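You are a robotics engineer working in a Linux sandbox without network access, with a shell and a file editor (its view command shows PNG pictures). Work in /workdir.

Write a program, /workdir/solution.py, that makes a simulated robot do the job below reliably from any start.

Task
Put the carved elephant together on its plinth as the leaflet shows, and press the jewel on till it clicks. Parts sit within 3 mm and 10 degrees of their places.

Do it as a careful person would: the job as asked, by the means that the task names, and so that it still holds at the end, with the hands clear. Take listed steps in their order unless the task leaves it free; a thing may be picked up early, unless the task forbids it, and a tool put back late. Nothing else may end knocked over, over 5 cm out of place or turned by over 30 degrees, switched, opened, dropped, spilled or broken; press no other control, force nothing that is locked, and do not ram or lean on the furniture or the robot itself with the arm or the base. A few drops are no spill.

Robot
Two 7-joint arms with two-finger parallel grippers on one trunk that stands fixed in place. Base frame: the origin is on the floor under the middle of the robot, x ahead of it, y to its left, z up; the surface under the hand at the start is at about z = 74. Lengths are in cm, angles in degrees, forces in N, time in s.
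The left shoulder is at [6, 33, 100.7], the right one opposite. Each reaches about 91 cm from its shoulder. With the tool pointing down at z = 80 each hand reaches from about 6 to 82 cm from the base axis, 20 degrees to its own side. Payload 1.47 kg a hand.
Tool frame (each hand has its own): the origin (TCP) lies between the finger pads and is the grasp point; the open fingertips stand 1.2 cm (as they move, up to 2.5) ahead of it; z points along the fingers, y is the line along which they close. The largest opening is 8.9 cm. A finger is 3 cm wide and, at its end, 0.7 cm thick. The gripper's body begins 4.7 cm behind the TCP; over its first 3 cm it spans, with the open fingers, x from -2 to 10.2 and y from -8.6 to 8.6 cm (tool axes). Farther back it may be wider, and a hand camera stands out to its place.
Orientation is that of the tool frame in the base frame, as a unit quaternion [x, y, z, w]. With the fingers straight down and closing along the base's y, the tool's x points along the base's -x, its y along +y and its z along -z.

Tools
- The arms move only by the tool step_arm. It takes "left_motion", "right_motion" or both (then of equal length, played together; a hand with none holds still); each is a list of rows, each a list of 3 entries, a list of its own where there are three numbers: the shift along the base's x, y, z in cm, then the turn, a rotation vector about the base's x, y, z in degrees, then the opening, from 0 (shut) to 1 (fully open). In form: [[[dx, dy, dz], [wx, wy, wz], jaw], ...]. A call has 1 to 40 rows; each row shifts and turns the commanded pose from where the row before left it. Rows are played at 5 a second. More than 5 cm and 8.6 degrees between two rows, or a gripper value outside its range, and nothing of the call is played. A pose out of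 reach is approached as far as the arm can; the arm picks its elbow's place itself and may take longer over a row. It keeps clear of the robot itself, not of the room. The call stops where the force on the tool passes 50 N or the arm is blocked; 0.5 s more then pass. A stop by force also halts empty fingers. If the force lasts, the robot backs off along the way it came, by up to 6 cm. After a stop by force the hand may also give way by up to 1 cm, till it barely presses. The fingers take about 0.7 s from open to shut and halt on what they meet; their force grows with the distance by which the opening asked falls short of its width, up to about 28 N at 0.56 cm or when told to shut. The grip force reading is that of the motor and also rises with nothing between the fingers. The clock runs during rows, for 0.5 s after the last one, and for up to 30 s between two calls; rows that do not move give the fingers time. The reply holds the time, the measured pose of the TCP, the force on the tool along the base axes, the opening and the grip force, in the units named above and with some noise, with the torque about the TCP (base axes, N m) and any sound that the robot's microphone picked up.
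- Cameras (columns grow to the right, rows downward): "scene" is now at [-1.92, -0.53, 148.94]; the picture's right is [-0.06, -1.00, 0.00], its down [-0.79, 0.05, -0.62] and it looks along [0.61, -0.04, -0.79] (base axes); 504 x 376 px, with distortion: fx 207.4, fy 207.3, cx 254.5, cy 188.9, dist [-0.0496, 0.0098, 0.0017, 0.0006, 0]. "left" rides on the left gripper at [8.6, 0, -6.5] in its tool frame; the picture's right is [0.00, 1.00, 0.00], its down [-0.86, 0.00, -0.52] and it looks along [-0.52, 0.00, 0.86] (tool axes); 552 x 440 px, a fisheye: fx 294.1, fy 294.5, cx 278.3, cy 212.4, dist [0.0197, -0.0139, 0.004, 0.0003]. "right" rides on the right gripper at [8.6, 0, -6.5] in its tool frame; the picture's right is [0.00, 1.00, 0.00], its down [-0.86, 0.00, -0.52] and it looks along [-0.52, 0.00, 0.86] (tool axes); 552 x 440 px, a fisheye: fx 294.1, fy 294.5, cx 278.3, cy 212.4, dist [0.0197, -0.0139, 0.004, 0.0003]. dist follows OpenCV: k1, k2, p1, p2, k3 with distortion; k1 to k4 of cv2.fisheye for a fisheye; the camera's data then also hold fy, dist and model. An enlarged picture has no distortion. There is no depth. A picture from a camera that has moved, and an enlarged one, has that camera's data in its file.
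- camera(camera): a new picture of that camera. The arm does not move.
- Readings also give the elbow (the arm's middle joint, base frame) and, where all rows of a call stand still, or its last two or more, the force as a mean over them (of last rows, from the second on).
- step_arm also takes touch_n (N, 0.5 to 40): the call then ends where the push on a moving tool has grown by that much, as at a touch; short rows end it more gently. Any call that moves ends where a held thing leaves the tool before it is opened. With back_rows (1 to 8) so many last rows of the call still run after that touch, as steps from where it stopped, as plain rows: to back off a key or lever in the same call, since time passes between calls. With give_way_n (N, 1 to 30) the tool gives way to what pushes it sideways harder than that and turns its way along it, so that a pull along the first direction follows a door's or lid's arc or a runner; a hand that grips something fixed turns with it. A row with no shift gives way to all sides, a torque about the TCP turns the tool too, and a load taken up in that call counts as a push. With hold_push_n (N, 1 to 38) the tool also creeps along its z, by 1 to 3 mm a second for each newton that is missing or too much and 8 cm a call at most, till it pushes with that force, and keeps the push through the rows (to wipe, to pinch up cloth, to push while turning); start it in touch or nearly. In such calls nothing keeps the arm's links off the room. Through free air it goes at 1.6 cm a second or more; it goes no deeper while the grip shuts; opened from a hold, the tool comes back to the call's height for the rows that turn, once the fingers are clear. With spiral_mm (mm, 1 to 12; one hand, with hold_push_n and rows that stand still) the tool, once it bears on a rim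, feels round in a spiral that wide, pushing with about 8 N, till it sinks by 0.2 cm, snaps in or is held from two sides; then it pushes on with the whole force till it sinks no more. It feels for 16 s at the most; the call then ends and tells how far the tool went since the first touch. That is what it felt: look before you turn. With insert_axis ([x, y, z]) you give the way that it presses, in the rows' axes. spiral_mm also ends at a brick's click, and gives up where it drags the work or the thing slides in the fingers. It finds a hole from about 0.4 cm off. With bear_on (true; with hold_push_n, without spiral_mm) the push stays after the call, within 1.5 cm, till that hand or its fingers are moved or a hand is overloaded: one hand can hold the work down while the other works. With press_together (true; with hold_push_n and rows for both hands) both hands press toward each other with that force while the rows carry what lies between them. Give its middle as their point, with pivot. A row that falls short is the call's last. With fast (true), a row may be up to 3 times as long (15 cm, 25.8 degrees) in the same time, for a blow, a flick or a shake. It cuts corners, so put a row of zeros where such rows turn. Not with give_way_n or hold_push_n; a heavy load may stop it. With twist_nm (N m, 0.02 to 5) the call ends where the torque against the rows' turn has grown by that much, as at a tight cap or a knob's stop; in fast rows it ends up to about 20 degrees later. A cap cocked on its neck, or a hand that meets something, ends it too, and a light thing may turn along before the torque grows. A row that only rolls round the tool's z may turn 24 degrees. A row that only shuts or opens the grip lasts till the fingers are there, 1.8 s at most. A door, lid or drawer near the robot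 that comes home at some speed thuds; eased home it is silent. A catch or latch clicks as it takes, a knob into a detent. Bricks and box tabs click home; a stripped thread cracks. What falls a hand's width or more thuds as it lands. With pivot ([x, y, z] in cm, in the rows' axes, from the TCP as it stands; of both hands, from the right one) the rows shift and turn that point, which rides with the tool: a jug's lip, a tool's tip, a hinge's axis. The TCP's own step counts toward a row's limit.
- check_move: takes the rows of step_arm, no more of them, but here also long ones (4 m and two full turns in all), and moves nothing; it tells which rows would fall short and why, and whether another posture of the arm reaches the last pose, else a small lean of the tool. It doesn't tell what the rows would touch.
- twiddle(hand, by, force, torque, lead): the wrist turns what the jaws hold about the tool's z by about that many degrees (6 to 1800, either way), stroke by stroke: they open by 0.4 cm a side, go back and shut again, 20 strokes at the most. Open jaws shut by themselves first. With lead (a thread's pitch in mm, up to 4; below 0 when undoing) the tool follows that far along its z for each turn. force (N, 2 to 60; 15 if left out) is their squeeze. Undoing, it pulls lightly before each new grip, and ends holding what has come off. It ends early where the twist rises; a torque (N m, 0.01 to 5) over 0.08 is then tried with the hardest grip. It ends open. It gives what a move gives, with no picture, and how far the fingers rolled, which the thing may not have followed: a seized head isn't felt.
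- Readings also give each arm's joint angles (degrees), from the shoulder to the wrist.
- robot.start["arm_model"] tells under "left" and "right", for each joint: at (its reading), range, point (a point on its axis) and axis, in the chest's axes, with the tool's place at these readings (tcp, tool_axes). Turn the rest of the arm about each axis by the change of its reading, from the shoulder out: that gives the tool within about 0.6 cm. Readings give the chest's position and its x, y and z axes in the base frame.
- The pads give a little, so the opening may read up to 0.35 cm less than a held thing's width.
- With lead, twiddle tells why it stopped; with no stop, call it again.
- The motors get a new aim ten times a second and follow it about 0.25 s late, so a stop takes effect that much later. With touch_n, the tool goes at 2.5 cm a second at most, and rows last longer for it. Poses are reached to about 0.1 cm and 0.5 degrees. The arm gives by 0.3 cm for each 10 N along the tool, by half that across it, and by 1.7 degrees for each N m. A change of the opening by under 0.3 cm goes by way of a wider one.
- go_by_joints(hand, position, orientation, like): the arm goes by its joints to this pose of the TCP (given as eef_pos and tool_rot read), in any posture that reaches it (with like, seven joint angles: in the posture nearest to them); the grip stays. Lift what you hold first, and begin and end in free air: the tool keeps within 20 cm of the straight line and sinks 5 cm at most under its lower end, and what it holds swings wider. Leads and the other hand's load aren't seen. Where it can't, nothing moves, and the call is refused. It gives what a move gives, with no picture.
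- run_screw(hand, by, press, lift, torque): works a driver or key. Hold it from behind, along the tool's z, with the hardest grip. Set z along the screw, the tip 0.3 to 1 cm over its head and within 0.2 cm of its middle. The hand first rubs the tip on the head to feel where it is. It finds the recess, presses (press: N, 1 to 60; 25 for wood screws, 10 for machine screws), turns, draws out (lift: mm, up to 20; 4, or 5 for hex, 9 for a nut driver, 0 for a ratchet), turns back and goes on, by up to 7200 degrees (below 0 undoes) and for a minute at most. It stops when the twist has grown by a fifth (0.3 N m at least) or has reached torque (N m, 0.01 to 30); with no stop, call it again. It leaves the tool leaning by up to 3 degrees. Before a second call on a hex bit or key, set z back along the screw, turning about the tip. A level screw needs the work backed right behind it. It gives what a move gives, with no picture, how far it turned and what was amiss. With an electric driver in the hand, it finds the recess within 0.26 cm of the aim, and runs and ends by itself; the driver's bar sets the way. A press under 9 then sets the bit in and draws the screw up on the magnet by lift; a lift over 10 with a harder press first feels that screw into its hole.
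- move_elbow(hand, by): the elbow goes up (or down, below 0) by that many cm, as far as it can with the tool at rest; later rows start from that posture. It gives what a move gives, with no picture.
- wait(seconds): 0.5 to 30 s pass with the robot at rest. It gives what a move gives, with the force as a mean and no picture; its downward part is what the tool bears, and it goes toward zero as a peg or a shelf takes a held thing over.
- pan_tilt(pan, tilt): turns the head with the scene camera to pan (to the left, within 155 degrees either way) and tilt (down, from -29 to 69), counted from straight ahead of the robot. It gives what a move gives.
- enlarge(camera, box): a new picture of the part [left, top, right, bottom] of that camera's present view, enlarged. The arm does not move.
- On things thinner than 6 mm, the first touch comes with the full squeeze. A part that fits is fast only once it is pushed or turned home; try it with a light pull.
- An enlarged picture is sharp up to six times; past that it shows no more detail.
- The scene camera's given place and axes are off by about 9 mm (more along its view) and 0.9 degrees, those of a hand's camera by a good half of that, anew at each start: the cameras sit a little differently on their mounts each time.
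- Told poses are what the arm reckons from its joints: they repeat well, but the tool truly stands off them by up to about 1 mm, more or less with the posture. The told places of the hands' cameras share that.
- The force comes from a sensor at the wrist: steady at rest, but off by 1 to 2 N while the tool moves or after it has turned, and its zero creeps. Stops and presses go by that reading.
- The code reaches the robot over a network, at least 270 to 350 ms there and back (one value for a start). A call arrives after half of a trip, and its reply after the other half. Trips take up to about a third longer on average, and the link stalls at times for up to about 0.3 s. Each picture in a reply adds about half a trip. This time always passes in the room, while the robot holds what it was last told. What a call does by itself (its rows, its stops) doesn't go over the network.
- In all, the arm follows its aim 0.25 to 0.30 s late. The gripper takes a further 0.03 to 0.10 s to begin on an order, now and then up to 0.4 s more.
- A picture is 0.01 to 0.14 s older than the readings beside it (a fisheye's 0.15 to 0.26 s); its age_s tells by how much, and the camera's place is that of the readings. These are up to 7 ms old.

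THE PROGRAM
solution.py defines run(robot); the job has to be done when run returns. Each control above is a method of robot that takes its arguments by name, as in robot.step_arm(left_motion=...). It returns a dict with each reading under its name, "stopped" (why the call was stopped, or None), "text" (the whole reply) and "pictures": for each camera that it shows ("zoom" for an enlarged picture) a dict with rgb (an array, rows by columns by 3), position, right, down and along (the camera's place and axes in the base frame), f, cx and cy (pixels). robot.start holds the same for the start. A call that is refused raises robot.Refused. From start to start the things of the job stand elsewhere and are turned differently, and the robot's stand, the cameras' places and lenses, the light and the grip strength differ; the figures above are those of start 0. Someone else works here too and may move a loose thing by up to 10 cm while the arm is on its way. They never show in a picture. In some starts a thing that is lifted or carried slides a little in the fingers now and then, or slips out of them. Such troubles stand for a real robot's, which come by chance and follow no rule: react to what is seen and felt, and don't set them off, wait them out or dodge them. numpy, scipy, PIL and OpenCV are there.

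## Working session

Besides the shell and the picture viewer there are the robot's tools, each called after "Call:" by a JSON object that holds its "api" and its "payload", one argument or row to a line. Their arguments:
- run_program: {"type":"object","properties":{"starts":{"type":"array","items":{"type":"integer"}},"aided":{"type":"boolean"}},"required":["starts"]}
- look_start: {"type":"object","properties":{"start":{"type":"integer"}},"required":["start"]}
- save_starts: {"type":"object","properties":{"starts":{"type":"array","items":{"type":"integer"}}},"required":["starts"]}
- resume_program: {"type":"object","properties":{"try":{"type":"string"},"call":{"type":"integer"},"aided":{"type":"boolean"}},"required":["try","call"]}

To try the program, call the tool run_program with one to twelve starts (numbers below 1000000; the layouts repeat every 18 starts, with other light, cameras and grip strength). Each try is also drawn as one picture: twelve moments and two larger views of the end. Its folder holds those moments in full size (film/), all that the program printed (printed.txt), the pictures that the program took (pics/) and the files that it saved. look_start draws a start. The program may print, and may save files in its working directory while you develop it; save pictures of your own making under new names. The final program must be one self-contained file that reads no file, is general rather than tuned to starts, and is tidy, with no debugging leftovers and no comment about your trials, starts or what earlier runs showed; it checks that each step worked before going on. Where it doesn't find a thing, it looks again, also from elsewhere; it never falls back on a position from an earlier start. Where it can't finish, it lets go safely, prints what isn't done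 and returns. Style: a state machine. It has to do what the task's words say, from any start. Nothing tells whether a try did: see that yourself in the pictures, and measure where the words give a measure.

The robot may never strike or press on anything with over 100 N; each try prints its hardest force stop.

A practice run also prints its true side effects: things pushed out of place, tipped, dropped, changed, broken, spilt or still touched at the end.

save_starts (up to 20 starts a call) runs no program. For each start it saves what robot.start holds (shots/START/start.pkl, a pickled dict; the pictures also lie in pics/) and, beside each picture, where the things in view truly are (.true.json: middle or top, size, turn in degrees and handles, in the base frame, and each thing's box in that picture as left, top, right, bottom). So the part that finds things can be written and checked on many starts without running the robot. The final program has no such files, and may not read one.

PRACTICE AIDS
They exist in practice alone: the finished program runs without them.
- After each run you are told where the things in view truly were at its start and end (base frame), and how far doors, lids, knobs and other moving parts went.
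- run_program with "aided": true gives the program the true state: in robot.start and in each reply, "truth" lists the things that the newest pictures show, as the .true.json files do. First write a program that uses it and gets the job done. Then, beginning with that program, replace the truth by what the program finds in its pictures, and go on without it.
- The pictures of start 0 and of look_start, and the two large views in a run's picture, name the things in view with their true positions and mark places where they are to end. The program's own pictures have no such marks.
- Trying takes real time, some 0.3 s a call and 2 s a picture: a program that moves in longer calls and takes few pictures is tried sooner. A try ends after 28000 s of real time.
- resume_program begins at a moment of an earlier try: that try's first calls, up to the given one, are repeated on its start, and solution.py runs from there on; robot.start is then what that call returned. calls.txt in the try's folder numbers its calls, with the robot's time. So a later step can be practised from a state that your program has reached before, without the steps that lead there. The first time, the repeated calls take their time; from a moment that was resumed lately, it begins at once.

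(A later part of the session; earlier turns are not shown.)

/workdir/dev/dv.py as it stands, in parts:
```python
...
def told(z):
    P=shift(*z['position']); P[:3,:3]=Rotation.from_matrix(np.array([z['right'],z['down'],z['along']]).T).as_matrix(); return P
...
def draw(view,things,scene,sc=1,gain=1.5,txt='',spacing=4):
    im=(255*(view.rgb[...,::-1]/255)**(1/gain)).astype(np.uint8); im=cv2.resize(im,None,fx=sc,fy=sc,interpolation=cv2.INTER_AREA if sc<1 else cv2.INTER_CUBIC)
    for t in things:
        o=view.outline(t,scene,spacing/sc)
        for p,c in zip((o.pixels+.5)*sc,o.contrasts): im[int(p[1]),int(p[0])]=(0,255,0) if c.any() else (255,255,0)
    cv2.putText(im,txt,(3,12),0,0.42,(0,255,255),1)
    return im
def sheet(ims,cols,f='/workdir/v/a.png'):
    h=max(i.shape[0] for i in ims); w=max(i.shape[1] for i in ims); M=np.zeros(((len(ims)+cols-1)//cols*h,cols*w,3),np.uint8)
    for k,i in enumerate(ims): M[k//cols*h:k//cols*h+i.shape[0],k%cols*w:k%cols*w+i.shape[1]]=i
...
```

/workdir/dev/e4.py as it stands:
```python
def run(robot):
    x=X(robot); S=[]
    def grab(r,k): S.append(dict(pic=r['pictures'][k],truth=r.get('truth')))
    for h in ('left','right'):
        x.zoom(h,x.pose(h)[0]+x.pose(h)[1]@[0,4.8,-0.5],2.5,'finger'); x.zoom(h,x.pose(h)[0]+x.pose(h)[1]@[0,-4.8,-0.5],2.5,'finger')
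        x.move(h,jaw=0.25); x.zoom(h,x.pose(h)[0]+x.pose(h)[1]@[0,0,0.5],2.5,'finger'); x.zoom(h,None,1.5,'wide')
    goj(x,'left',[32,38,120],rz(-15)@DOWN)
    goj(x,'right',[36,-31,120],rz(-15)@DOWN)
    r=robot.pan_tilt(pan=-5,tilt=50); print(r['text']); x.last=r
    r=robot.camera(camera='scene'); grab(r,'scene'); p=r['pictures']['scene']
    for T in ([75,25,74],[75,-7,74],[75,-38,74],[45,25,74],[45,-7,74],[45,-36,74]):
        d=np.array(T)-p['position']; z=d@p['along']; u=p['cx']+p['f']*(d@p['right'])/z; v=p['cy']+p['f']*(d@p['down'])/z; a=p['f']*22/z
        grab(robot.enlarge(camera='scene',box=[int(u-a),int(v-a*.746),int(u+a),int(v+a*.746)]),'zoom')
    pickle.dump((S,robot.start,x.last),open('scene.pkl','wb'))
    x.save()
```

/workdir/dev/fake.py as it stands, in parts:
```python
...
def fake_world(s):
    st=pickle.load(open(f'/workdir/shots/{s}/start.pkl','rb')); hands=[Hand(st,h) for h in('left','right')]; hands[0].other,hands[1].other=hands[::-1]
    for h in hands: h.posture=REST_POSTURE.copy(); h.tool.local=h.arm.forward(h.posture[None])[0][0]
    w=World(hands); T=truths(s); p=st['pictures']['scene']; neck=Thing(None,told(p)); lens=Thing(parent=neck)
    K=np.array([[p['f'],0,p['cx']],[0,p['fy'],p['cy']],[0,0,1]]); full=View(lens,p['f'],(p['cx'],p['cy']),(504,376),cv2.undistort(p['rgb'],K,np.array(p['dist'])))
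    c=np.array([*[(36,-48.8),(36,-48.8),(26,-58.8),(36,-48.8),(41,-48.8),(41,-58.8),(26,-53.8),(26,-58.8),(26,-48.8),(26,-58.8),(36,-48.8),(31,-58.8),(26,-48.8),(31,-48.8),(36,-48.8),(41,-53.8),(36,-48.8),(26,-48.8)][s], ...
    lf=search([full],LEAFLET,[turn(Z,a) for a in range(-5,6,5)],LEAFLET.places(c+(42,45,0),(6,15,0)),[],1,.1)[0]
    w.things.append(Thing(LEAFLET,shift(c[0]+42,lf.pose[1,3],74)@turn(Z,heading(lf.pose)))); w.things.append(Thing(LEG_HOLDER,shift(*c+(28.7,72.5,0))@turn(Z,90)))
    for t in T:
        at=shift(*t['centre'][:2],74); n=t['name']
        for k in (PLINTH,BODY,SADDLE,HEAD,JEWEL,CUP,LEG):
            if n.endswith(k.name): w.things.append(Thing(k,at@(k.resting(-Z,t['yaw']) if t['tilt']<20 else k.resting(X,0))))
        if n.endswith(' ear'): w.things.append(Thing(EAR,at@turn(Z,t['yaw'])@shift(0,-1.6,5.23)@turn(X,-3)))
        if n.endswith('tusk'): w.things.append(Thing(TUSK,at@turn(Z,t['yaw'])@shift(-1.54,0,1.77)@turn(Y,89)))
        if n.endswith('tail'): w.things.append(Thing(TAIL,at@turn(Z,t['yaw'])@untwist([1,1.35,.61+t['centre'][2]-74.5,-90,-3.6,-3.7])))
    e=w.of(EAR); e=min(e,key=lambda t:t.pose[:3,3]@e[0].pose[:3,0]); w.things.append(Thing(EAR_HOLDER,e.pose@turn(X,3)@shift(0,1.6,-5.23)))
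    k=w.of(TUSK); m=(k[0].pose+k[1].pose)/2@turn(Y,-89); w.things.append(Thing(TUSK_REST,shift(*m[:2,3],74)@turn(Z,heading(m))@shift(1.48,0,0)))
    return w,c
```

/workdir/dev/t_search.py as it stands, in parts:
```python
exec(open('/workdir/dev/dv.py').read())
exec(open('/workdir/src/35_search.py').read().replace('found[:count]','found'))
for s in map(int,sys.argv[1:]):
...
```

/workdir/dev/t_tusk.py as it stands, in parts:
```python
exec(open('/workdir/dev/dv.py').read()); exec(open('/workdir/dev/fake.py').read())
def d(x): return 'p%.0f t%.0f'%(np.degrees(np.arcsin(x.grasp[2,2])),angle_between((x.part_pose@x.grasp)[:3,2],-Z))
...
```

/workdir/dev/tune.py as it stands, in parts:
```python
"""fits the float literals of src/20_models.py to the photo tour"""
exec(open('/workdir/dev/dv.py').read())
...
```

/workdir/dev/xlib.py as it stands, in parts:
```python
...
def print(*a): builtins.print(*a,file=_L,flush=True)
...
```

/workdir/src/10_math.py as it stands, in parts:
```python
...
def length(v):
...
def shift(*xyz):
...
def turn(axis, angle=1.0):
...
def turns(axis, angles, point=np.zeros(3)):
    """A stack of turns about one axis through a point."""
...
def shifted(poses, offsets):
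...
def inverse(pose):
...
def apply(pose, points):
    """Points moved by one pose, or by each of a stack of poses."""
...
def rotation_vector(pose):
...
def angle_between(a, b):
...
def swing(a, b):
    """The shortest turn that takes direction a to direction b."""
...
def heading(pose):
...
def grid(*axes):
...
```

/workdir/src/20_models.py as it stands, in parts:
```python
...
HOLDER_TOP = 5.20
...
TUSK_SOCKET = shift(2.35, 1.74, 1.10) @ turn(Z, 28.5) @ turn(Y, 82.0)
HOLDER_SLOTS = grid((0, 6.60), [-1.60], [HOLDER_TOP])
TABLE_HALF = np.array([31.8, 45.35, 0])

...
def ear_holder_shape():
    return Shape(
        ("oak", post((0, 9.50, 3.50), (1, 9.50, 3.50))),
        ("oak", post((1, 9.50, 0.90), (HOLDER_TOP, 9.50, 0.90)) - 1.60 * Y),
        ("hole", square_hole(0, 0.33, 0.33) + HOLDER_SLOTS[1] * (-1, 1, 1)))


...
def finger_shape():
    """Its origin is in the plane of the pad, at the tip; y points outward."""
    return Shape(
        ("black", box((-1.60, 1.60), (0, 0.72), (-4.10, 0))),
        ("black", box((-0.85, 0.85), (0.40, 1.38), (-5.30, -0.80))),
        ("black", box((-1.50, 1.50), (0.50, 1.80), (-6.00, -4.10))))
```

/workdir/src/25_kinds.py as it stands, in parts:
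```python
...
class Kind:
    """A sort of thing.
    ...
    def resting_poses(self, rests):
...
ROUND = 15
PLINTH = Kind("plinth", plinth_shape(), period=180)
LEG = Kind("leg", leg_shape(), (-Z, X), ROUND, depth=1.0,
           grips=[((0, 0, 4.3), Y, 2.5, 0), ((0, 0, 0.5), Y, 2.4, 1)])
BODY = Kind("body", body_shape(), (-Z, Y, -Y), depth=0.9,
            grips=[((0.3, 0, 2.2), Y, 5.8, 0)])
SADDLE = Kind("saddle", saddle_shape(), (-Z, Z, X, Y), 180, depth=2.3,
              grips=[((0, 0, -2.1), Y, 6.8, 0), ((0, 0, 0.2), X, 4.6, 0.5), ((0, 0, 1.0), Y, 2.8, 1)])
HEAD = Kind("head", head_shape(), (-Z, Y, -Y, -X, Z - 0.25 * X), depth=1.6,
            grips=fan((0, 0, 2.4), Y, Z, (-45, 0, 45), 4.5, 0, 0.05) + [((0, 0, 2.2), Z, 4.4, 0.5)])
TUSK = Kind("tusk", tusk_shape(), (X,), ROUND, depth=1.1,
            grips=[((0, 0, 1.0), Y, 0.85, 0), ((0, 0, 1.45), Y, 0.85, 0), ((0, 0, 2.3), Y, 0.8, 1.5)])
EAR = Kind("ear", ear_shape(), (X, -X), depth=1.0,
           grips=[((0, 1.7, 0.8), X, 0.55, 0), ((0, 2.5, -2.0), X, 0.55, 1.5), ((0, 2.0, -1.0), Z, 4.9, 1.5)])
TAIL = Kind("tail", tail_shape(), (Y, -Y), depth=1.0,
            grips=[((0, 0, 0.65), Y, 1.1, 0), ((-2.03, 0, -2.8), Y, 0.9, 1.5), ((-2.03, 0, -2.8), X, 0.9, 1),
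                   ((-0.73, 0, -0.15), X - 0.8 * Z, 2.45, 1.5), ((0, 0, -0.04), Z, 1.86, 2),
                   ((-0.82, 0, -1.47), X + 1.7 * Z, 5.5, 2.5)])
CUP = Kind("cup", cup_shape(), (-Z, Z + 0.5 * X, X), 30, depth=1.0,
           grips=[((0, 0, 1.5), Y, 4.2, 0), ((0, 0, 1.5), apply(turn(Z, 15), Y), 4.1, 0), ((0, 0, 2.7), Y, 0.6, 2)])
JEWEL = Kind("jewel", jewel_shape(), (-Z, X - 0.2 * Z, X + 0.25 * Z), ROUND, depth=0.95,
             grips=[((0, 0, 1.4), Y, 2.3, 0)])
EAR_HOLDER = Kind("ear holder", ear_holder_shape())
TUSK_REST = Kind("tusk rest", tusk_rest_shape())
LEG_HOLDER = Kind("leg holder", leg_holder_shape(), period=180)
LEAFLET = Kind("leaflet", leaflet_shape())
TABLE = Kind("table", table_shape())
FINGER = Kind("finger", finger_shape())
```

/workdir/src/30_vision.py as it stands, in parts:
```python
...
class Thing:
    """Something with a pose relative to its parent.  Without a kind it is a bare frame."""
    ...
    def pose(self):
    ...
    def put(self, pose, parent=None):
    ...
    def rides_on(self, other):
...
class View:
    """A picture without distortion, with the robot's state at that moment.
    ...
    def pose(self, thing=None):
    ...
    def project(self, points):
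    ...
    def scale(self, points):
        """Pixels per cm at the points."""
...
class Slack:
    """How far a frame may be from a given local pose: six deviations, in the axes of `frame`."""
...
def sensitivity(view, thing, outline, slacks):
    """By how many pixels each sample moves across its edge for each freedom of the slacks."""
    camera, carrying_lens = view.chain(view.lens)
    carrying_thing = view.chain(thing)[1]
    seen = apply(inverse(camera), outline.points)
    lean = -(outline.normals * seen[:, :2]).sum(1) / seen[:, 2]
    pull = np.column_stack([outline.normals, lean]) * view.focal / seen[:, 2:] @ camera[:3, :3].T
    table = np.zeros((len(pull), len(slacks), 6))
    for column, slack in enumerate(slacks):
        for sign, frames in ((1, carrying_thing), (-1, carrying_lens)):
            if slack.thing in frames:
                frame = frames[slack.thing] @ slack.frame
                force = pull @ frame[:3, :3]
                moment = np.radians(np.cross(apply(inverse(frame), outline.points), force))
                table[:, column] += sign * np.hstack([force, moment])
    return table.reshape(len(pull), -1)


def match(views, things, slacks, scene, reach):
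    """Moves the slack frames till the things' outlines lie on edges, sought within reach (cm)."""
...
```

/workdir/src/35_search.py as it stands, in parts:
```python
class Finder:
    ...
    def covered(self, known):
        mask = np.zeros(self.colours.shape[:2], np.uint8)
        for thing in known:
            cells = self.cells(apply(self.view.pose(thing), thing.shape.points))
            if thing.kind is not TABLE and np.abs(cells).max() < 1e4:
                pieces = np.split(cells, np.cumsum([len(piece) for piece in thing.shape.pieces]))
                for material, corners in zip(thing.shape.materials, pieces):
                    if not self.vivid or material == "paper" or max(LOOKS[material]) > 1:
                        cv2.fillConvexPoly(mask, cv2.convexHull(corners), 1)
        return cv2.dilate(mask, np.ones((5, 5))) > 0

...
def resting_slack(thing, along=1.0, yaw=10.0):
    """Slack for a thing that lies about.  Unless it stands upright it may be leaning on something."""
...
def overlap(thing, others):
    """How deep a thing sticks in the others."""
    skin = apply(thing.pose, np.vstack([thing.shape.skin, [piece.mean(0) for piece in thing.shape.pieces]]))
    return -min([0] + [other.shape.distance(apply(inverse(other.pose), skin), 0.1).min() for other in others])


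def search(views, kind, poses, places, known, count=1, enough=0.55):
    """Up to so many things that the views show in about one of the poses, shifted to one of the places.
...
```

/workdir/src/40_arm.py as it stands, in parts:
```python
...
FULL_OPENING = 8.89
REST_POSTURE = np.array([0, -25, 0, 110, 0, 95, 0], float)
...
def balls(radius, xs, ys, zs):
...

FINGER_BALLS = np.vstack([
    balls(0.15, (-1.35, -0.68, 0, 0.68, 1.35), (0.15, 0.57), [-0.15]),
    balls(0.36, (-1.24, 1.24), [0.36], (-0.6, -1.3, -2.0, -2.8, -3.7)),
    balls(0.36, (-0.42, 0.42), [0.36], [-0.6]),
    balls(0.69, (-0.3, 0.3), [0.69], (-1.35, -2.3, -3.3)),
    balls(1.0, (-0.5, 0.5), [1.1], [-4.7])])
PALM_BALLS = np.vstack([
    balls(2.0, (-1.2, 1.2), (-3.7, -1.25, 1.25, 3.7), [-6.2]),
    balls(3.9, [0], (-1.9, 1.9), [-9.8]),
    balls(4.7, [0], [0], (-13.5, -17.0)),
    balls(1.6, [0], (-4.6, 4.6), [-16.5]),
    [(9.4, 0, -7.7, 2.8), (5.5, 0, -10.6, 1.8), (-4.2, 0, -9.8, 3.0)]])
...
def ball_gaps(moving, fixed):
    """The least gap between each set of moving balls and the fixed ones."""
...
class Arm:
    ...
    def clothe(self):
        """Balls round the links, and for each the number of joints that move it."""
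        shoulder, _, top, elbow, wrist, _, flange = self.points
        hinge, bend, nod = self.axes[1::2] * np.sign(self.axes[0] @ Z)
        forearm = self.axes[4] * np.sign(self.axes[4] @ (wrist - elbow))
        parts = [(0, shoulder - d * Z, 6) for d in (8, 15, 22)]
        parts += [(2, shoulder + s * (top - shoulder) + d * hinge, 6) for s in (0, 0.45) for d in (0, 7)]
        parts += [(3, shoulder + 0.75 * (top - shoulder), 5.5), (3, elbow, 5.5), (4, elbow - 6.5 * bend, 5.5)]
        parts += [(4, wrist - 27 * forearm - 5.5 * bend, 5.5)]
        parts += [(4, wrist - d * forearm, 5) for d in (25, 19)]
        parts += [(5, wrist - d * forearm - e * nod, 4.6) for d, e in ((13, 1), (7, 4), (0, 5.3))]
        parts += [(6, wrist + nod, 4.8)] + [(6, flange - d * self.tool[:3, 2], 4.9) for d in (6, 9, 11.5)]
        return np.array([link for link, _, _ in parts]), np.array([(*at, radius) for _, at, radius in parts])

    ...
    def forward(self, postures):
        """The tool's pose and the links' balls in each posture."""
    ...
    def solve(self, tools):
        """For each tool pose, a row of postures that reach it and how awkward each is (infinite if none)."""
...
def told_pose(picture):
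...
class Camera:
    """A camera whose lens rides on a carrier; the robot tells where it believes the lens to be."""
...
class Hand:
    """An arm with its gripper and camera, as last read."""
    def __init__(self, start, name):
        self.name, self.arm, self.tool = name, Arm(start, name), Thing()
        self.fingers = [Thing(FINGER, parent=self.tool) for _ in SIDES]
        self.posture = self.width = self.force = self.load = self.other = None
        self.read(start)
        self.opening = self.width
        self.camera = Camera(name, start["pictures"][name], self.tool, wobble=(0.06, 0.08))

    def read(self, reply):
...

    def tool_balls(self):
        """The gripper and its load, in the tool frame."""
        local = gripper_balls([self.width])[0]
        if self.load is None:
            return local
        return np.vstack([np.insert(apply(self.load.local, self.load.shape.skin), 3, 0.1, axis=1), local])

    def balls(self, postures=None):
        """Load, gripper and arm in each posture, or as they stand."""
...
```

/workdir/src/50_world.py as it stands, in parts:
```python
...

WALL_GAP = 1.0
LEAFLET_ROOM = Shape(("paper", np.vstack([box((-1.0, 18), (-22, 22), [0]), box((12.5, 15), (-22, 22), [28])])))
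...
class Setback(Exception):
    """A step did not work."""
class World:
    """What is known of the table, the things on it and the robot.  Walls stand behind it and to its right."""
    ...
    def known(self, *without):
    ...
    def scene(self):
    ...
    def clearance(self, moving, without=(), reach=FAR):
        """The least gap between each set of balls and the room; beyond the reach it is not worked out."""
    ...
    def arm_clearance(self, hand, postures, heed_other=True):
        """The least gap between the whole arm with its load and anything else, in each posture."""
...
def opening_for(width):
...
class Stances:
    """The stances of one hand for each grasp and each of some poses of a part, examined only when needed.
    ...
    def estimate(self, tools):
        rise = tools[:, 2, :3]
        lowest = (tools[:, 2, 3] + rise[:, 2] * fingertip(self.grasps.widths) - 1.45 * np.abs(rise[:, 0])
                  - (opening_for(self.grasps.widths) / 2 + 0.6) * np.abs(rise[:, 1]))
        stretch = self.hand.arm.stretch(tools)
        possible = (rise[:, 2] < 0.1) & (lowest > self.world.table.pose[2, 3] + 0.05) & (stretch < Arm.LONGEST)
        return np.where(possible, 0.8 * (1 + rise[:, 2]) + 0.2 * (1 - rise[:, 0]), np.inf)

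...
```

Call:
{"api": "run_program", "payload": {
  "starts": [0,8],
  "aided": true
}}

```text
start 0: the program ran to its end; ended at 9 s after 6 calls; force stops 0; side effects: none; picture: runs/010_start0/film.png
truly, at the start (base frame, cm): oval plinth middle [60.6, -2.1, 74.9], turned -1.0 degrees; elephant leg middle [55.6, 11.7, 77.2], turned 141.0 degrees; elephant leg middle [59.4, 16.5, 77.2], turned 169.0 degrees; elephant leg middle [62.8, -14.4, 77.2], turned -49.0 degrees; elephant leg middle [60.7, 11.0, 77.2], turned -166.0 degrees; elephant body middle [48.9, 24.2, 77.9], turned 111.0 degrees; elephant head middle [68.2, -27.1, 77.0], turned -102.0 degrees; elephant ear middle [57.4, -25.4, 78.1], turned 79.0 degrees; elephant ear middle [56.2, -31.9, 78.1], turned 79.0 degrees; elephant tail middle [64.2, -9.3, 74.5], turned -76.0 degrees; wooden tusk middle [75.4, -42.6, 75.7], turned -115.0 degrees; wooden tusk middle [80.0, -44.8, 75.7], turned -115.0 degrees; saddle middle [43.0, -18.4, 76.2], turned 26.0 degrees; lotus cup middle [52.6, -13.0, 75.5], turned 96.0 degrees; flame jewel middle [45.7, 3.3, 75.7], turned -39.0 degrees; ear holder middle [56.1, -31.9, 76.6], turned -101.0 degrees
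truly, at the end (base frame, cm): oval plinth middle [60.6, -2.1, 74.9], turned -1.0 degrees; elephant leg middle [55.6, 11.7, 77.2], turned 141.0 degrees; elephant leg middle [59.4, 16.5, 77.2], turned 169.0 degrees; elephant leg middle [62.8, -14.4, 77.2], turned -49.0 degrees; elephant leg middle [60.7, 11.0, 77.2], turned -166.0 degrees; elephant body middle [48.9, 24.2, 77.9], turned 111.0 degrees; elephant head middle [68.2, -27.1, 77.0], turned -102.0 degrees; elephant ear middle [57.4, -25.4, 78.1], turned 79.0 degrees; elephant ear middle [56.2, -31.9, 78.1], turned 79.0 degrees; elephant tail middle [64.2, -9.3, 74.5], turned -76.0 degrees; wooden tusk middle [75.4, -42.6, 75.7], turned -115.0 degrees; wooden tusk middle [80.0, -44.8, 75.7], turned -115.0 degrees; saddle middle [43.0, -18.4, 76.2], turned 26.0 degrees; lotus cup middle [52.6, -13.0, 75.5], turned 96.0 degrees; flame jewel middle [45.7, 3.3, 75.7], turned -39.0 degrees; ear holder middle [56.1, -31.9, 76.6], turned -101.0 degrees

start 8: the program ran to its end; ended at 9 s after 6 calls; force stops 0; side effects: none; picture: runs/010_start8/film.png
truly, at the start (base frame, cm): oval plinth middle [51.1, 0.3, 74.9], turned -71.0 degrees; elephant leg middle [40.7, 18.1, 77.2], turned 21.0 degrees; elephant leg middle [31.0, -2.2, 77.2], turned -161.0 degrees; elephant leg middle [67.8, 29.1, 77.2], turned -9.0 degrees; elephant leg middle [39.9, -6.9, 77.2], turned -28.0 degrees; elephant body middle [36.2, 30.8, 77.9], turned 160.0 degrees; elephant head middle [62.0, -21.5, 77.0], turned -92.0 degrees; elephant ear middle [40.4, -16.2, 78.1], turned 86.0 degrees; elephant ear middle [39.9, -22.8, 78.1], turned 86.0 degrees; elephant tail middle [30.4, -37.2, 74.5], turned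 -66.0 degrees; wooden tusk middle [50.2, -40.3, 75.7], turned -101.0 degrees; wooden tusk middle [55.1, -41.2, 75.7], turned -101.0 degrees; saddle middle [36.7, 4.8, 76.2], turned -124.0 degrees; lotus cup middle [62.8, 0.4, 75.5], turned -166.0 degrees; flame jewel middle [53.9, -13.4, 75.7], turned -25.0 degrees; ear holder middle [39.9, -22.8, 76.6], turned -94.0 degrees
truly, at the end (base frame, cm): oval plinth middle [51.1, 0.3, 74.9], turned -71.0 degrees; elephant leg middle [40.7, 18.1, 77.2], turned 21.0 degrees; elephant leg middle [31.0, -2.2, 77.2], turned -161.0 degrees; elephant leg middle [67.8, 29.1, 77.2], turned -9.0 degrees; elephant leg middle [39.9, -6.9, 77.2], turned -28.0 degrees; elephant body middle [36.2, 30.8, 77.9], turned 160.0 degrees; elephant head middle [62.0, -21.5, 77.0], turned -92.0 degrees; elephant ear middle [40.4, -16.2, 78.1], turned 86.0 degrees; elephant ear middle [39.9, -22.8, 78.1], turned 86.0 degrees; elephant tail middle [30.4, -37.2, 74.5], turned -66.0 degrees; wooden tusk middle [50.2, -40.3, 75.7], turned -101.0 degrees; wooden tusk middle [55.1, -41.2, 75.7], turned -101.0 degrees; saddle middle [36.7, 4.8, 76.2], turned -124.0 degrees; lotus cup middle [62.8, 0.4, 75.5], turned -166.0 degrees; flame jewel middle [53.9, -13.4, 75.7], turned -25.0 degrees; ear holder middle [39.9, -22.8, 76.6], turned -94.0 degrees
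```

```bash
cd /workdir && export OMP_NUM_THREADS=1 OPENBLAS_NUM_THREADS=1 && cat > dev/t_wall.py <<'E'
exec(open('/workdir/dev/dv.py').read())
ims=[]
for s,front in ((0,36),(8,26)):
    S,st=pickle.load(open(f'runs/010_start{s}/scene.pkl','rb')); H=[Hand(st,n) for n in('left','right')]
    for p in S:
        K=np.array([[p['f'],0,p['cx']],[0,p['fy'],p['cy']],[0,0,1]]); v=View(Thing(None,told(p)),p['f'],(p['cx'],p['cy']),(504,376),cv2.undistort(p['rgb'],K,np.array(p['dist'])))
        im=draw(v,[],[],1,1.0)
        for b in np.vstack([h.balls()[-36:] for h in H]):
            if apply(inverse(v.pose()),b[:3])[2]>10: cv2.circle(im,tuple(v.project(b[:3]).astype(int)),int(b[3]*v.scale(b[:3])),(0,200,0),1)
        for x in range(-20,50,10):
            for z in (0,70,130,150):
                q=np.array([x,-51.,z])
                if apply(inverse(v.pose()),q)[2]>10: c=tuple(v.project(q).astype(int)); cv2.circle(im,c,2,(0,0,255),-1); cv2.putText(im,str(x),c,0,.35,(0,0,255))
        ims.append(im)
sheet(ims,3)
E
python3 dev/t_wall.py
```

```text
(no output)
```

View /workdir/v/a.png

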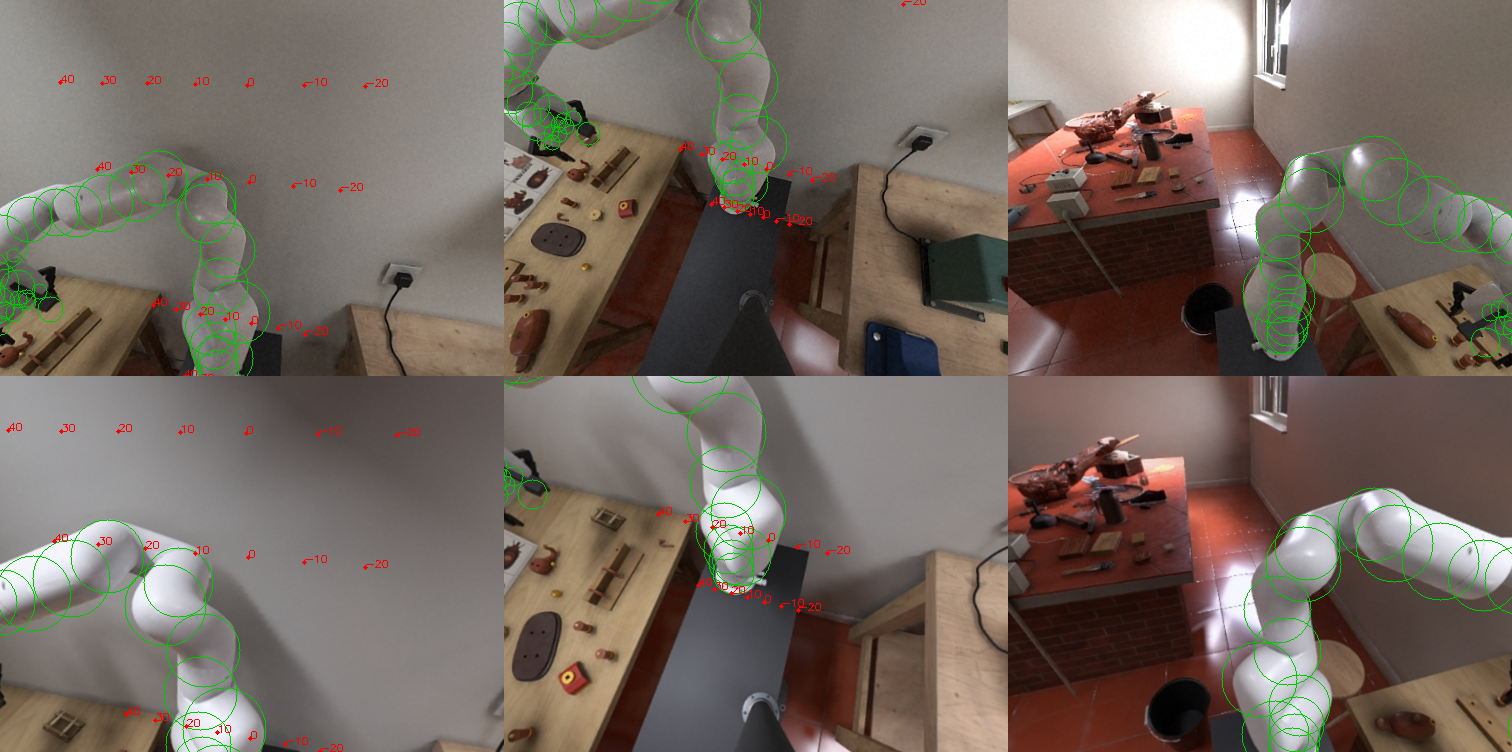

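```bash
cd /workdir && export OMP_NUM_THREADS=1 OPENBLAS_NUM_THREADS=1
python3 - <<'E'
s=open('src/40_arm.py').read()
s=s.replace("(4, elbow - 6.5 * bend, 5.5)]","(4, elbow - 7.5 * bend, 7.0)]")
s=s.replace("parts += [(4, wrist - 27 * forearm - 5.5 * bend, 5.5)]","parts += [(4, wrist - 27 * forearm - 6.0 * bend, 6.0)]")
a=s.index("FINGER_BALLS = "); b=s.index("PALM_BALLS = ")
s=s[:a]+'''FINGER_BALLS = np.vstack([
    balls(0.15, (-1.05, -0.35, 0.35, 1.05), (0.15, 0.57), [-0.15]),
    balls(0.15, (-1.35, 1.35), (0.15, 0.57), [-0.33]),
    balls(0.36, (-1.2, 1.2), [0.36], (-0.75, -1.4, -2.1, -2.9, -3.7)),
    balls(0.36, (-0.42, 0.42), [0.36], [-0.6]),
    balls(0.69, (-0.3, 0.3), [0.69], (-1.45, -2.3, -3.3)),
    balls(1.0, (-0.5, 0.5), [1.1], [-4.7])])
'''+s[b:]
open('src/40_arm.py','w').write(s)
s=open('src/50_world.py').read()
s=s.replace("WALL_GAP = 1.0","WALL_GAP = 2.0").replace("1.45 * np.abs(rise[:, 0])","1.05 * np.abs(rise[:, 0])")
open('src/50_world.py','w').write(s)
s=open('dev/fake.py').read().replace("[(36,-48.8),(36,-48.8),(26","[(36,-53.8),(36,-48.8),(26"); open('dev/fake.py','w').write(s)
exec(open('/workdir/dev/dv.py').read())
st=pickle.load(open('shots/8/start.pkl','rb')); h=Hand(st,'right')
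for q in ([61.3,-23.6,-46.4,127.6,11.3,59.9,-50.9],[41.3, -37.7, -11.8, 155.8, 71.2, 20.9, 88.5],[20.7,-34.1,3.6,158.4,-4.9,51.2,0],[27,-28.3,-5.2,172.7,29.7,3.9,0],[23.3,-36.6,4.4,165.7,73.2,33.8,0]):
    T,B=h.arm.forward(np.array([q])); y=B[0,:,1]-B[0,:,3]; print(y.min().round(1),y.argmin())
for R in ([0,-25,0,110,0,95,0],[-25,-25,25,110,10,95,0],[-20,-18,22,103,7,95,0],[-35,-20,35,104,11,95,0]):
    R=np.array(R,float); o=[]
    for s in range(18):
        h=Hand(pickle.load(open(f'shots/{s}/start.pkl','rb')),'right'); B=h.balls(np.linspace(h.posture,R,20)); y=(B[...,1]-B[...,3]).min(1); o.append('%.1f/%.1f'%(y[0],y.min()-y[0]))
    print(R,h.arm.forward(R[None])[0][0,:3,3],y[-1].round(1),' '.join(o))
E
```

```text
-56.1 9
-56.3 9
-50.8 9
-51.6 9
-51.6 9
[  0. -25.   0. 110.   0.  95.   0.] [ 39.42 -32.99 115.49] -47.5 -52.4/0.0 -50.4/0.0 -58.8/0.0 -39.2/-8.3 -50.8/-0.1 -60.7/0.0 -55.4/0.0 -58.8/0.0 -49.8/-0.9 -51.5/0.0 -50.8/0.0 -60.2/0.0 -50.8/0.0 -39.6/-7.9 -42.5/-5.0 -48.7/0.0 -50.2/0.0 -39.8/-7.7
[-25. -25.  25. 110.  10.  95.   0.] [ 40.15 -27.43 113.63] -41.9 -52.4/0.0 -50.4/0.0 -58.8/0.0 -39.2/-2.7 -50.8/0.0 -60.7/0.0 -55.4/0.0 -58.8/0.0 -49.8/-0.3 -51.5/0.0 -50.8/0.0 -60.2/0.0 -50.8/0.0 -39.6/-2.4 -42.5/0.0 -48.7/0.0 -50.2/0.0 -39.8/-2.1
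[-20. -18.  22. 103.   7.  95.   0.] [ 43.21 -27.55 115.13] -44.1 -52.4/0.0 -50.4/0.0 -58.8/0.0 -39.2/-4.9 -50.8/0.0 -60.7/0.0 -55.4/0.0 -58.8/0.0 -49.8/-0.0 -51.5/0.0 -50.8/0.0 -60.2/0.0 -50.8/0.0 -39.6/-4.5 -42.5/-1.6 -48.7/0.0 -50.2/0.0 -39.8/-4.3
[-35. -20.  35. 104.  11.  95.   0.] [ 43.27 -26.53 113.83] -41.4 -52.4/0.0 -50.4/0.0 -58.8/0.0 -39.2/-2.2 -50.8/0.0 -60.7/0.0 -55.4/0.0 -58.8/0.0 -49.8/-0.0 -51.5/0.0 -50.8/0.0 -60.2/0.0 -50.8/0.0 -39.6/-1.9 -42.5/0.0 -48.7/0.0 -50.2/0.0 -39.8/-1.6
```

```bash
cd /workdir && export OMP_NUM_THREADS=1 OPENBLAS_NUM_THREADS=1 && sed -i 's/^REST_POSTURE = .*/REST_POSTURE = np.array([-38, -26, 36, 104, 15, 98, 0], float)/' src/40_arm.py && cat > src/60_rig.py <<'E'
# ------------------------------------------------------------------ moving

class Rig:
    """The robot's controls, guarded by what is known of the room."""

    def __init__(self, robot):
        self.robot, self.steady = robot, True
        self.hands = left, right = [Hand(robot.start, name) for name in ("left", "right")]
        left.other, right.other = right, left
        self.world = World(self.hands)

    def ask(self, control, **arguments):
        try:
            return getattr(self.robot, control)(**arguments)
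        except self.robot.Refused as refusal:
            raise Setback(f"the robot refused: {refusal}") from None

    def act(self, control, **arguments):
        reply = self.ask(control, **arguments)
        self.steady = control != "go_by_joints"
        for hand in self.hands:
            hand.read(reply)
        for hand in self.hands:
            if hand.load and hand.opening == 0 and hand.width < 0.4 * hand.load_width:
                raise Setback(f"the {hand.unload().kind.name} slipped out of the fingers")
        return reply

    def settle(self):
        if not self.steady:
            self.act("wait", seconds=0.5)

    def play(self, hand, rows, **options):
        rows = [[list(map(float, six[:3])), list(map(float, six[3:])), float(opening / FULL_OPENING)]
                for six, opening in rows]
        return self.act("step_arm", **{f"{hand.name}_motion": rows}, **options)

    def set_fingers(self, hand, *openings):
        if openings != (hand.opening,):
            hand.opening = openings[-1]
            self.play(hand, [(np.zeros(6), opening) for opening in openings])

    def glide(self, hand, goal, first=2.0, last=2.0, **options):
        """Moves the tool straight to a pose; the first and the last rows are so long at most."""
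        self.settle()
        start = hand.tool.pose
        six = np.concatenate([goal[:3, 3] - start[:3, 3], rotation_vector(goal @ inverse(start))])
        size, marks = max(length(six[:3]), length(six[3:]) / 4, 0.01), [0]
        fastest = 0.5 if options else 2.0
        while marks[-1] < size:
            row = first if first == last else min(first + 0.3 * marks[-1], last + 0.15 * (size - marks[-1]))
            marks.append(min(size, marks[-1] + max(min(row, fastest), size / 39)))
        return self.play(hand, [(six * row / size, hand.opening) for row in np.diff(marks)], **options)

    def sweep(self, hand, goal, **options):
        """Glides through what should be free air."""
        stopped = self.glide(hand, goal, **options)["stopped"]
        if stopped or length(hand.tool.pose[:3, 3] - goal[:3, 3]) > 0.6:
            raise Setback(stopped or "the arm fell short")

    def make_room(self, hand, goal):
        """Sends the other hand away if it stands near a glide to the goal."""
        postures = np.linspace(hand.posture, hand.arm.follow(goal[None], hand.posture)[0][0], 4)
        if not hand.other.load and ball_gaps(hand.balls(postures), hand.other.balls()).min() < 1.5:
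            self.park(hand.other)

    def travel(self, hand, posture):
        """Takes an arm to a posture round all obstacles; the other arm gives way if it has to."""
        if np.abs(posture - hand.posture).max() < 2:
            return
        way = self.world.way(hand, posture)
        if way is None and self.world.way(hand, posture, heed_other=False):
            if self.world.way(hand.other, REST_POSTURE) is None:
                self.follow(hand, self.world.way(hand, REST_POSTURE))
            self.follow(hand.other, self.world.way(hand.other, REST_POSTURE))
            way = self.world.way(hand, posture)
        self.follow(hand, way)

    def follow(self, hand, way):
        if way is None:
            raise Setback(f"the {hand.name} arm has no free way")
        for posture, pose in zip(way, hand.arm.forward(np.array(way))[0]):
            reply = self.act("go_by_joints", hand=hand.name, position=pose[:3, 3].tolist(), like=posture.tolist(),
                             orientation=Rotation.from_matrix(pose[:3, :3]).as_quat().tolist())
            if reply["stopped"]:
                raise Setback(reply["stopped"])

    def park(self, *hands):
        for hand in hands:
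            self.travel(hand, REST_POSTURE)

    def seize(self, hand, part, width):
        """Shuts the fingers on a part; if it is not between them, they open again."""
        opening = hand.opening
        self.set_fingers(hand, min(width + 0.2, opening - 0.35), 0)
        if not max(0.1, 0.85 * width - 0.45) < hand.width < 1.05 * width + 0.35:
            self.set_fingers(hand, opening)
            raise Setback(f"the fingers did not get hold of the {part.kind.name}")
        part.put(part.pose, hand.tool)
        hand.load, hand.load_width = part, hand.width

    def let_go(self, hand):
        self.set_fingers(hand, hand.width + 0.1, hand.width + 0.45, opening_for(hand.width))

    def back_off(self, hand):
        goal = hand.tool.pose @ shift(0, 0, -Stances.BACK_OFF)
        self.make_room(hand, goal)
        self.sweep(hand, goal, first=0.3)


E
cat > src/70_eyes.py <<'E'
# ----------------------------------------------------------------- looking

def leverage(thing, point, slacks):
    """How a thing shifts at a point, and how it turns, for each freedom of the slacks."""
    table = np.zeros((6, len(slacks), 6))
    for column, slack in enumerate(slacks):
        if thing is not None and thing.rides_on(slack.thing):
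            frame = slack.thing.pose @ slack.frame
            table[:3, column, :3] = table[3:, column, 3:] = frame[:3, :3]
            table[:3, column, 3:] = np.radians(np.cross(frame[:3, :3].T, point - frame[:3, 3]).T)
    return table.reshape(6, -1)


class Study:
    """Gathers views till it is clear where a subject is, by itself or against a reference."""
    BEARINGS = [(azimuth, elevation) for elevation in (12, 30, 50, 72) for azimuth in range(-135, 136, 30)]

    def __init__(self, eyes, subject, slacks, point, radius, reference=None):
        self.eyes, self.world = eyes, eyes.world
        self.subject, self.reference, self.slacks, self.point, self.radius = subject, reference, slacks, point, radius
        self.things = [slack.thing for slack in slacks if slack.thing.kind]
        self.views, self.information = [], np.diag(np.concatenate([slack.deviations for slack in slacks]) ** -2.0)

    def promise(self, view, camera):
        """The information on the slacks that a view gives."""
        slacks = self.slacks + [Slack(view.wobble, camera.wobble)]
        matrix = np.diag(np.concatenate([np.zeros(6 * len(self.slacks)), slacks[-1].deviations ** -2.0]))
        scale = view.scale(self.point)
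        for thing in self.things:
            if length(thing.centre - self.point) < self.radius + thing.shape.radius:
                outline = view.outline(thing, self.world.scene(), 0.4 * scale)
                table = sensitivity(view, thing, outline, slacks) / (0.07 * scale + 1.2)
                table *= np.where(length(outline.contrasts) > 0.3, 1, 0.4)[:, None]
                matrix += table.T @ table * min(1, 40 / max(len(table), 1), len(table) / 12)
        return matrix[:-6, :-6] - matrix[:-6, -6:] @ np.linalg.solve(matrix[-6:, -6:], matrix[-6:, :-6])

    def doubt(self, more=0):
        """The expected error (cm) in the worst direction; turns count as at the end of a short lever."""
        table = leverage(self.subject, self.point, self.slacks) - leverage(self.reference, self.point, self.slacks)
        axis = self.subject.pose[:3, 2] * (self.subject.kind.period == ROUND)
        table[3:] = 0.03 * (np.eye(3) - np.outer(axis, axis)) @ table[3:]
        return np.sqrt(np.linalg.eigvalsh(table @ np.linalg.solve(self.information + more, table.T))[-1])

    def look(self, camera):
        """Adds a picture by the camera as it stands, if the subject is in its sight."""
        foreseen = self.eyes.imagine(camera, camera.lens.pose[:3, 3], self.point, self.radius)
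        if foreseen.outline(self.subject, self.world.scene(), 6).share > 0.15:
            view = self.eyes.look(camera, self.point, self.radius)
            if view:
                self.views.append(view)
                self.information = self.information + self.promise(view, camera)

    def look_from_elsewhere(self, hand):
        """Takes a free hand to where its camera helps most.  Tells whether there is such a place."""
        gains = []
        for azimuth, elevation in self.BEARINGS:
            direction = apply(turn(Z, azimuth) @ turn(Y, elevation), X)
            foreseen = self.eyes.imagine(hand.camera, self.point - 28 * direction, self.point, self.radius, hand)
            more = self.promise(foreseen, hand.camera)
            gains.append((self.doubt(more) + 0.1 * self.doubt(more - 0.9 * self.information), direction))
        for _, direction in sorted(gains, key=lambda gain: gain[0])[:30]:
            posture = self.eyes.vantage(hand, self.point, direction)
            if posture is not None:
                self.eyes.rig.travel(hand, posture)
                self.look(hand.camera)
                return True
        return False

    def fit(self, reach):
        wobbles = [Slack(view.wobble, view.camera.wobble, np.eye(4)) for view in self.views]
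        match(self.views, self.things, self.slacks + wobbles, self.world.scene(), reach)

    def support(self, thing):
        return support(self.views, thing, self.world.scene())

    def pursue(self, cameras, helper, tolerance, reach):
        """Looks with the cameras as they stand, then with the helping hand from elsewhere if doubt remains."""
        for camera in cameras:
            self.look(camera)
        for _ in range(2):
            if helper is None or self.doubt() < tolerance or not self.look_from_elsewhere(helper):
                break
        self.fit(reach)
        return self


class Eyes:
    """Takes pictures with the three cameras and keeps the world's things up to date."""
    STOCK = {PLINTH: 1, SADDLE: 1, BODY: 1, HEAD: 1, LEG: 4, JEWEL: 1, CUP: 1,
             EAR_HOLDER: 1, LEG_HOLDER: 1, TUSK_REST: 1, EAR: 2, TUSK: 2, TAIL: 1}

    def __init__(self, rig):
        self.rig, self.world, self.head = rig, rig.world, None

    def screens(self, *hands):
        """Balls round all of the arms but their fingers."""
        return np.vstack([hand.balls()[-len(hand.arm.links) - len(PALM_BALLS):] for hand in hands])

    def imagine(self, camera, eye, point, radius, moved=None):
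        """The view of a point that a camera would have from some place, with one hand out of the picture."""
        lens = Thing(local=shift(*eye) @ swing(Z, point - eye), parent=Thing())
        lens.put(lens.local, Thing(local=shift(*eye)))
        focal = min(camera.size[1] / 2 * length(point - eye) / radius, 6 * camera.focal)
        hands = [hand for hand in self.rig.hands if hand is not moved]
        frozen = {moved.tool: shift(0, 0, 0)} if moved else {}
        return View(lens, focal, camera.size / 2, camera.size, frozen=frozen, spheres=self.screens(*hands))

    def look(self, camera, point, radius):
        """An enlarged picture of a ball, or None if the camera faces away from it."""
        window = camera.window(point, radius)
        if window is None:
            return None
        self.rig.settle()
        picture = self.rig.ask("enlarge", camera=camera.name, box=window)["pictures"]["zoom"]
        return self.view(camera, picture, picture["rgb"])

    def view(self, camera, picture, rgb):
        if camera is not self.head:
            camera.carrier.local = told_pose(picture) @ inverse(camera.mount)
        frozen = {thing: thing.local for hand in self.rig.hands for thing in [hand.tool] + hand.fingers}
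        view = View(camera.lens, picture["f"], (picture["cx"], picture["cy"]), rgb.shape[1::-1], rgb, frozen,
                    self.screens(*self.rig.hands))
        view.camera = camera
        return view

    def vantage(self, hand, point, direction, distances=(22, 28, 36)):
        """A posture, with a free way to it, in which a hand's camera sees a point in that direction; or None."""
        ray = shift(*point) @ swing(Z, direction)
        choices = grid(range(0, 360, 30), distances, (0, -20))
        lenses = np.array([ray @ turn(Z, roll) @ shift(0, 0, -far) @ turn(X, aim) for roll, far, aim in choices])
        postures, costs = self.world.postures(hand, lenses @ inverse(hand.camera.mount), haste=0.01)
        order = np.argsort(costs + 0.03 * choices[:, 1])[:np.isfinite(costs).sum()]
        roomy = [row for row in order[:12] if self.world.arm_clearance(hand, postures[row, None])[0] > 2.6]
        return next((postures[row] for row in roomy[:2] if self.world.way(hand, postures[row])), None)

    def find_table(self, pan):
        """Turns the head and seeks the table and the leaflet.  The head's camera is tied to the table from then on."""
        self.rig.act("pan_tilt", pan=pan, tilt=50)
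        picture = self.rig.ask("camera", camera="scene")["pictures"]["scene"]
        matrix = np.array([[picture["f"], 0, picture["cx"]], [0, picture["fy"], picture["cy"]], [0, 0, 1]])
        self.head = Camera("scene", picture, Thing(local=told_pose(picture)), wobble=(0.15, 0.1))
        whole = [self.view(self.head, picture, cv2.undistort(picture["rgb"], matrix, np.array(picture["dist"])))]
        ahead = np.array([65, -5, TABLE_HEIGHT])
        leaflets = search(whole, LEAFLET, turns(Z, np.arange(-20, 21, 5)), LEAFLET.places(ahead + 10 * X, (25, 25, 0)),
                          [], enough=0.4)
        tables = search(whole, TABLE, turns(Z, [-3, 0, 3]), TABLE.places(ahead, (20, 20, 0)), [], enough=0.3)
        if not tables or not leaflets:
            raise Setback("the table with the leaflet is not in sight")
        table, leaflet = tables[0], leaflets[0]
        tiles = self.tiles(table)
        for views, reach in ((whole, 3), (tiles, 1)):
            match(views, [table], [Slack(table, (2, 2, 1.5, 1, 1, 2))], leaflets, reach)
        self.head.carrier.put(self.head.carrier.pose, table)
        table.local = shift(*table.pose[:2, 3], TABLE_HEIGHT) @ turn(Z, heading(table.pose))
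        leaflet.put(leaflet.pose, table)
        for views, reach in ((whole, 4), (whole + tiles, 1)):
            match(views, leaflets, [resting_slack(leaflet, 3)], tables, reach)
        self.world.table, self.world.things = table, leaflets
        return tiles

    def tiles(self, table):
        views = [self.look(self.head, spot, 16.5) for spot in apply(table.pose, grid((14, -17), (31, 0, -31), [0]))]
        return [view for view in views if view]

    def missing(self):
        return Counter(self.STOCK) - Counter(thing.kind for thing in self.world.things)

    def haunts(self, kind, thorough):
        """Pairs of poses and places in which a kind of thing is sought, the likelier first."""
        table = self.world.table.pose[:3, 3]
        holder = next(iter(self.world.of({EAR: EAR_HOLDER, TUSK: TUSK_REST}.get(kind))), None)
        if holder:
            berths = holder.pose @ (EAR_BERTHS if kind is EAR else TUSK_BERTHS)
            yield [shifted(berths[0], -berths[0, :3, 3])], np.vstack([kind.places(at, (0.5, 0.5, 0))
                                                                      for at in berths[:, :3, 3]])
        if thorough or kind not in (EAR, TUSK):
            places = kind.places(table, TABLE_HALF)
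            poses = kind.resting_poses(kind.rests if thorough or kind is TAIL else kind.rests[:1])
            yield poses, places
            if thorough and kind.grips:
                beside = self.world.clearance(np.insert(places + 3 * Z, 3, 0, axis=1)[:, None]) < FAR
                yield poses, np.vstack([places[beside] + up * Z for up in (0.7, 1.8)])

    def take_stock(self, views, thorough):
        """Adds the missing things that the views show: first the plain ones, then those among or behind them."""
        for enough in (0.72, 0.6):
            for kind in self.missing():
                for poses, places in self.haunts(kind, thorough):
                    if self.missing()[kind]:
                        for thing in search(views, kind, poses, places, self.world.known(), self.missing()[kind], enough):
                            thing.put(thing.pose, self.world.table)
                            self.world.things.append(thing)

    def calibrate(self):
        """Finds how the cameras truly sit, by looking at the things round the plinth from several sides."""
        world, table, plinth = self.world, self.world.table, self.world.of(PLINTH)[0]
        marks = [thing for thing in world.things if angle_between(thing.pose[:3, 2], Z) < 1 and thing.kind is not EAR]
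        slacks = [Slack(table, (2, 2, 0.3, 0.02, 0.02, 1.5)), Slack(self.head.lens, (1, 0.7))]
        slacks += [resting_slack(thing, 0.4, 3) for thing in marks]
        views = self.tiles(table)
        for hand in self.rig.hands:
            slacks.append(Slack(hand.camera.lens, (0.5, 0.5, 0.9, 0.5, 0.5, 0.5), hand.camera.mount))
            toward = swing(X, (plinth.centre - hand.arm.shoulder) * (1, 1, 0))
            count = len(views)
            for azimuth, elevation, far in ((0, 65, 38), (-65, 45, 24), (65, 45, 24), (0, 30, 26), (0, 88, 22)):
                direction = apply(toward @ turn(Z, azimuth) @ turn(Y, elevation), X)
                posture = self.vantage(hand, plinth.centre, direction, (far, far + 6))
                if posture is not None:
                    self.rig.travel(hand, posture)
                    views.append(self.look(hand.camera, plinth.centre, 0.5 * far))
                    reach = 1.2 if len(views) > count + 1 else 3.0
                    match(views[6:], marks, slacks[:1] + slacks[2 + len(marks):], world.scene(), reach)
            if len(views) < count + 3 or support(views[count:], plinth, world.scene())[0] < 0.5:
                raise Setback(f"the {hand.name} camera got no good views of the plinth")
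            self.rig.park(hand)
        wobbles = [Slack(view.wobble, view.camera.wobble) for view in views if view.camera is not self.head]
        match(views, marks + [table], slacks + wobbles, world.scene(), 0.7)
        return views


E
python3 - <<'E'
s=open('src/20_models.py').read()
s=s.replace('''HOLDER_SLOTS = grid((0, 6.60), [-1.60], [HOLDER_TOP])
''','''EAR_BERTHS = np.array([shift(x, -1.60, HOLDER_TOP + 0.03) @ turn(X, -3) for x in (0, 6.60)])
TUSK_BERTHS = np.array([shift(-1.48, side * 2.48, 1.77) @ turn(Y, 89) for side in SIDES])
TABLE_HEIGHT = 74.0
''').replace("+ HOLDER_SLOTS[1] * (-1, 1, 1)))","+ (-6.60, -1.60, HOLDER_TOP)))").replace("box((-1.60, 1.60), (0, 0.72)","box((-1.55, 1.55), (0, 0.72)")
open('src/20_models.py','w').write(s)
s=open('src/40_arm.py').read()
s=s.replace("self.posture = self.width = self.force = self.load = self.other = None","self.posture = self.width = self.force = self.load = self.load_width = self.other = None")
s=s.replace('''    def tool_balls(self):''','''    def unload(self, carrier=None):
        part, self.load = self.load, None
        part.put(part.pose, carrier)
        return part

    def tool_balls(self):''')
open('src/40_arm.py','w').write(s)
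s=open('src/35_search.py').read()
s=s.replace('''    """How deep a thing sticks in the others."""
''','''    """How deep a thing sticks in the others, its holder aside."""
    others = [other for other in others if other.kind is not HOLDERS.get(thing.kind)]
''')
s=s.replace('''            if thing.kind is not TABLE and np.abs''','''            if thing.kind not in (TABLE, HOLDERS.get(self.kind)) and np.abs''')
open('src/35_search.py','w').write(s)
s=open('src/25_kinds.py').read()
s=s.replace('''FINGER = Kind("finger", finger_shape())
''','''FINGER = Kind("finger", finger_shape())
HOLDERS = {EAR: EAR_HOLDER, TUSK: TUSK_REST}
''').replace(", ((0, 0, 2.3), Y, 0.8, 1.5)])","])")
open('src/25_kinds.py','w').write(s)
s=open('src/70_eyes.py').read().replace("{EAR: EAR_HOLDER, TUSK: TUSK_REST}.get(kind)","HOLDERS.get(kind)"); open('src/70_eyes.py','w').write(s)
s=open('src/30_vision.py').read().replace("return table.reshape(len(pull), -1)","return table.reshape(len(pull), 6 * len(slacks))"); open('src/30_vision.py','w').write(s)
E
```

```text
(no output)
```

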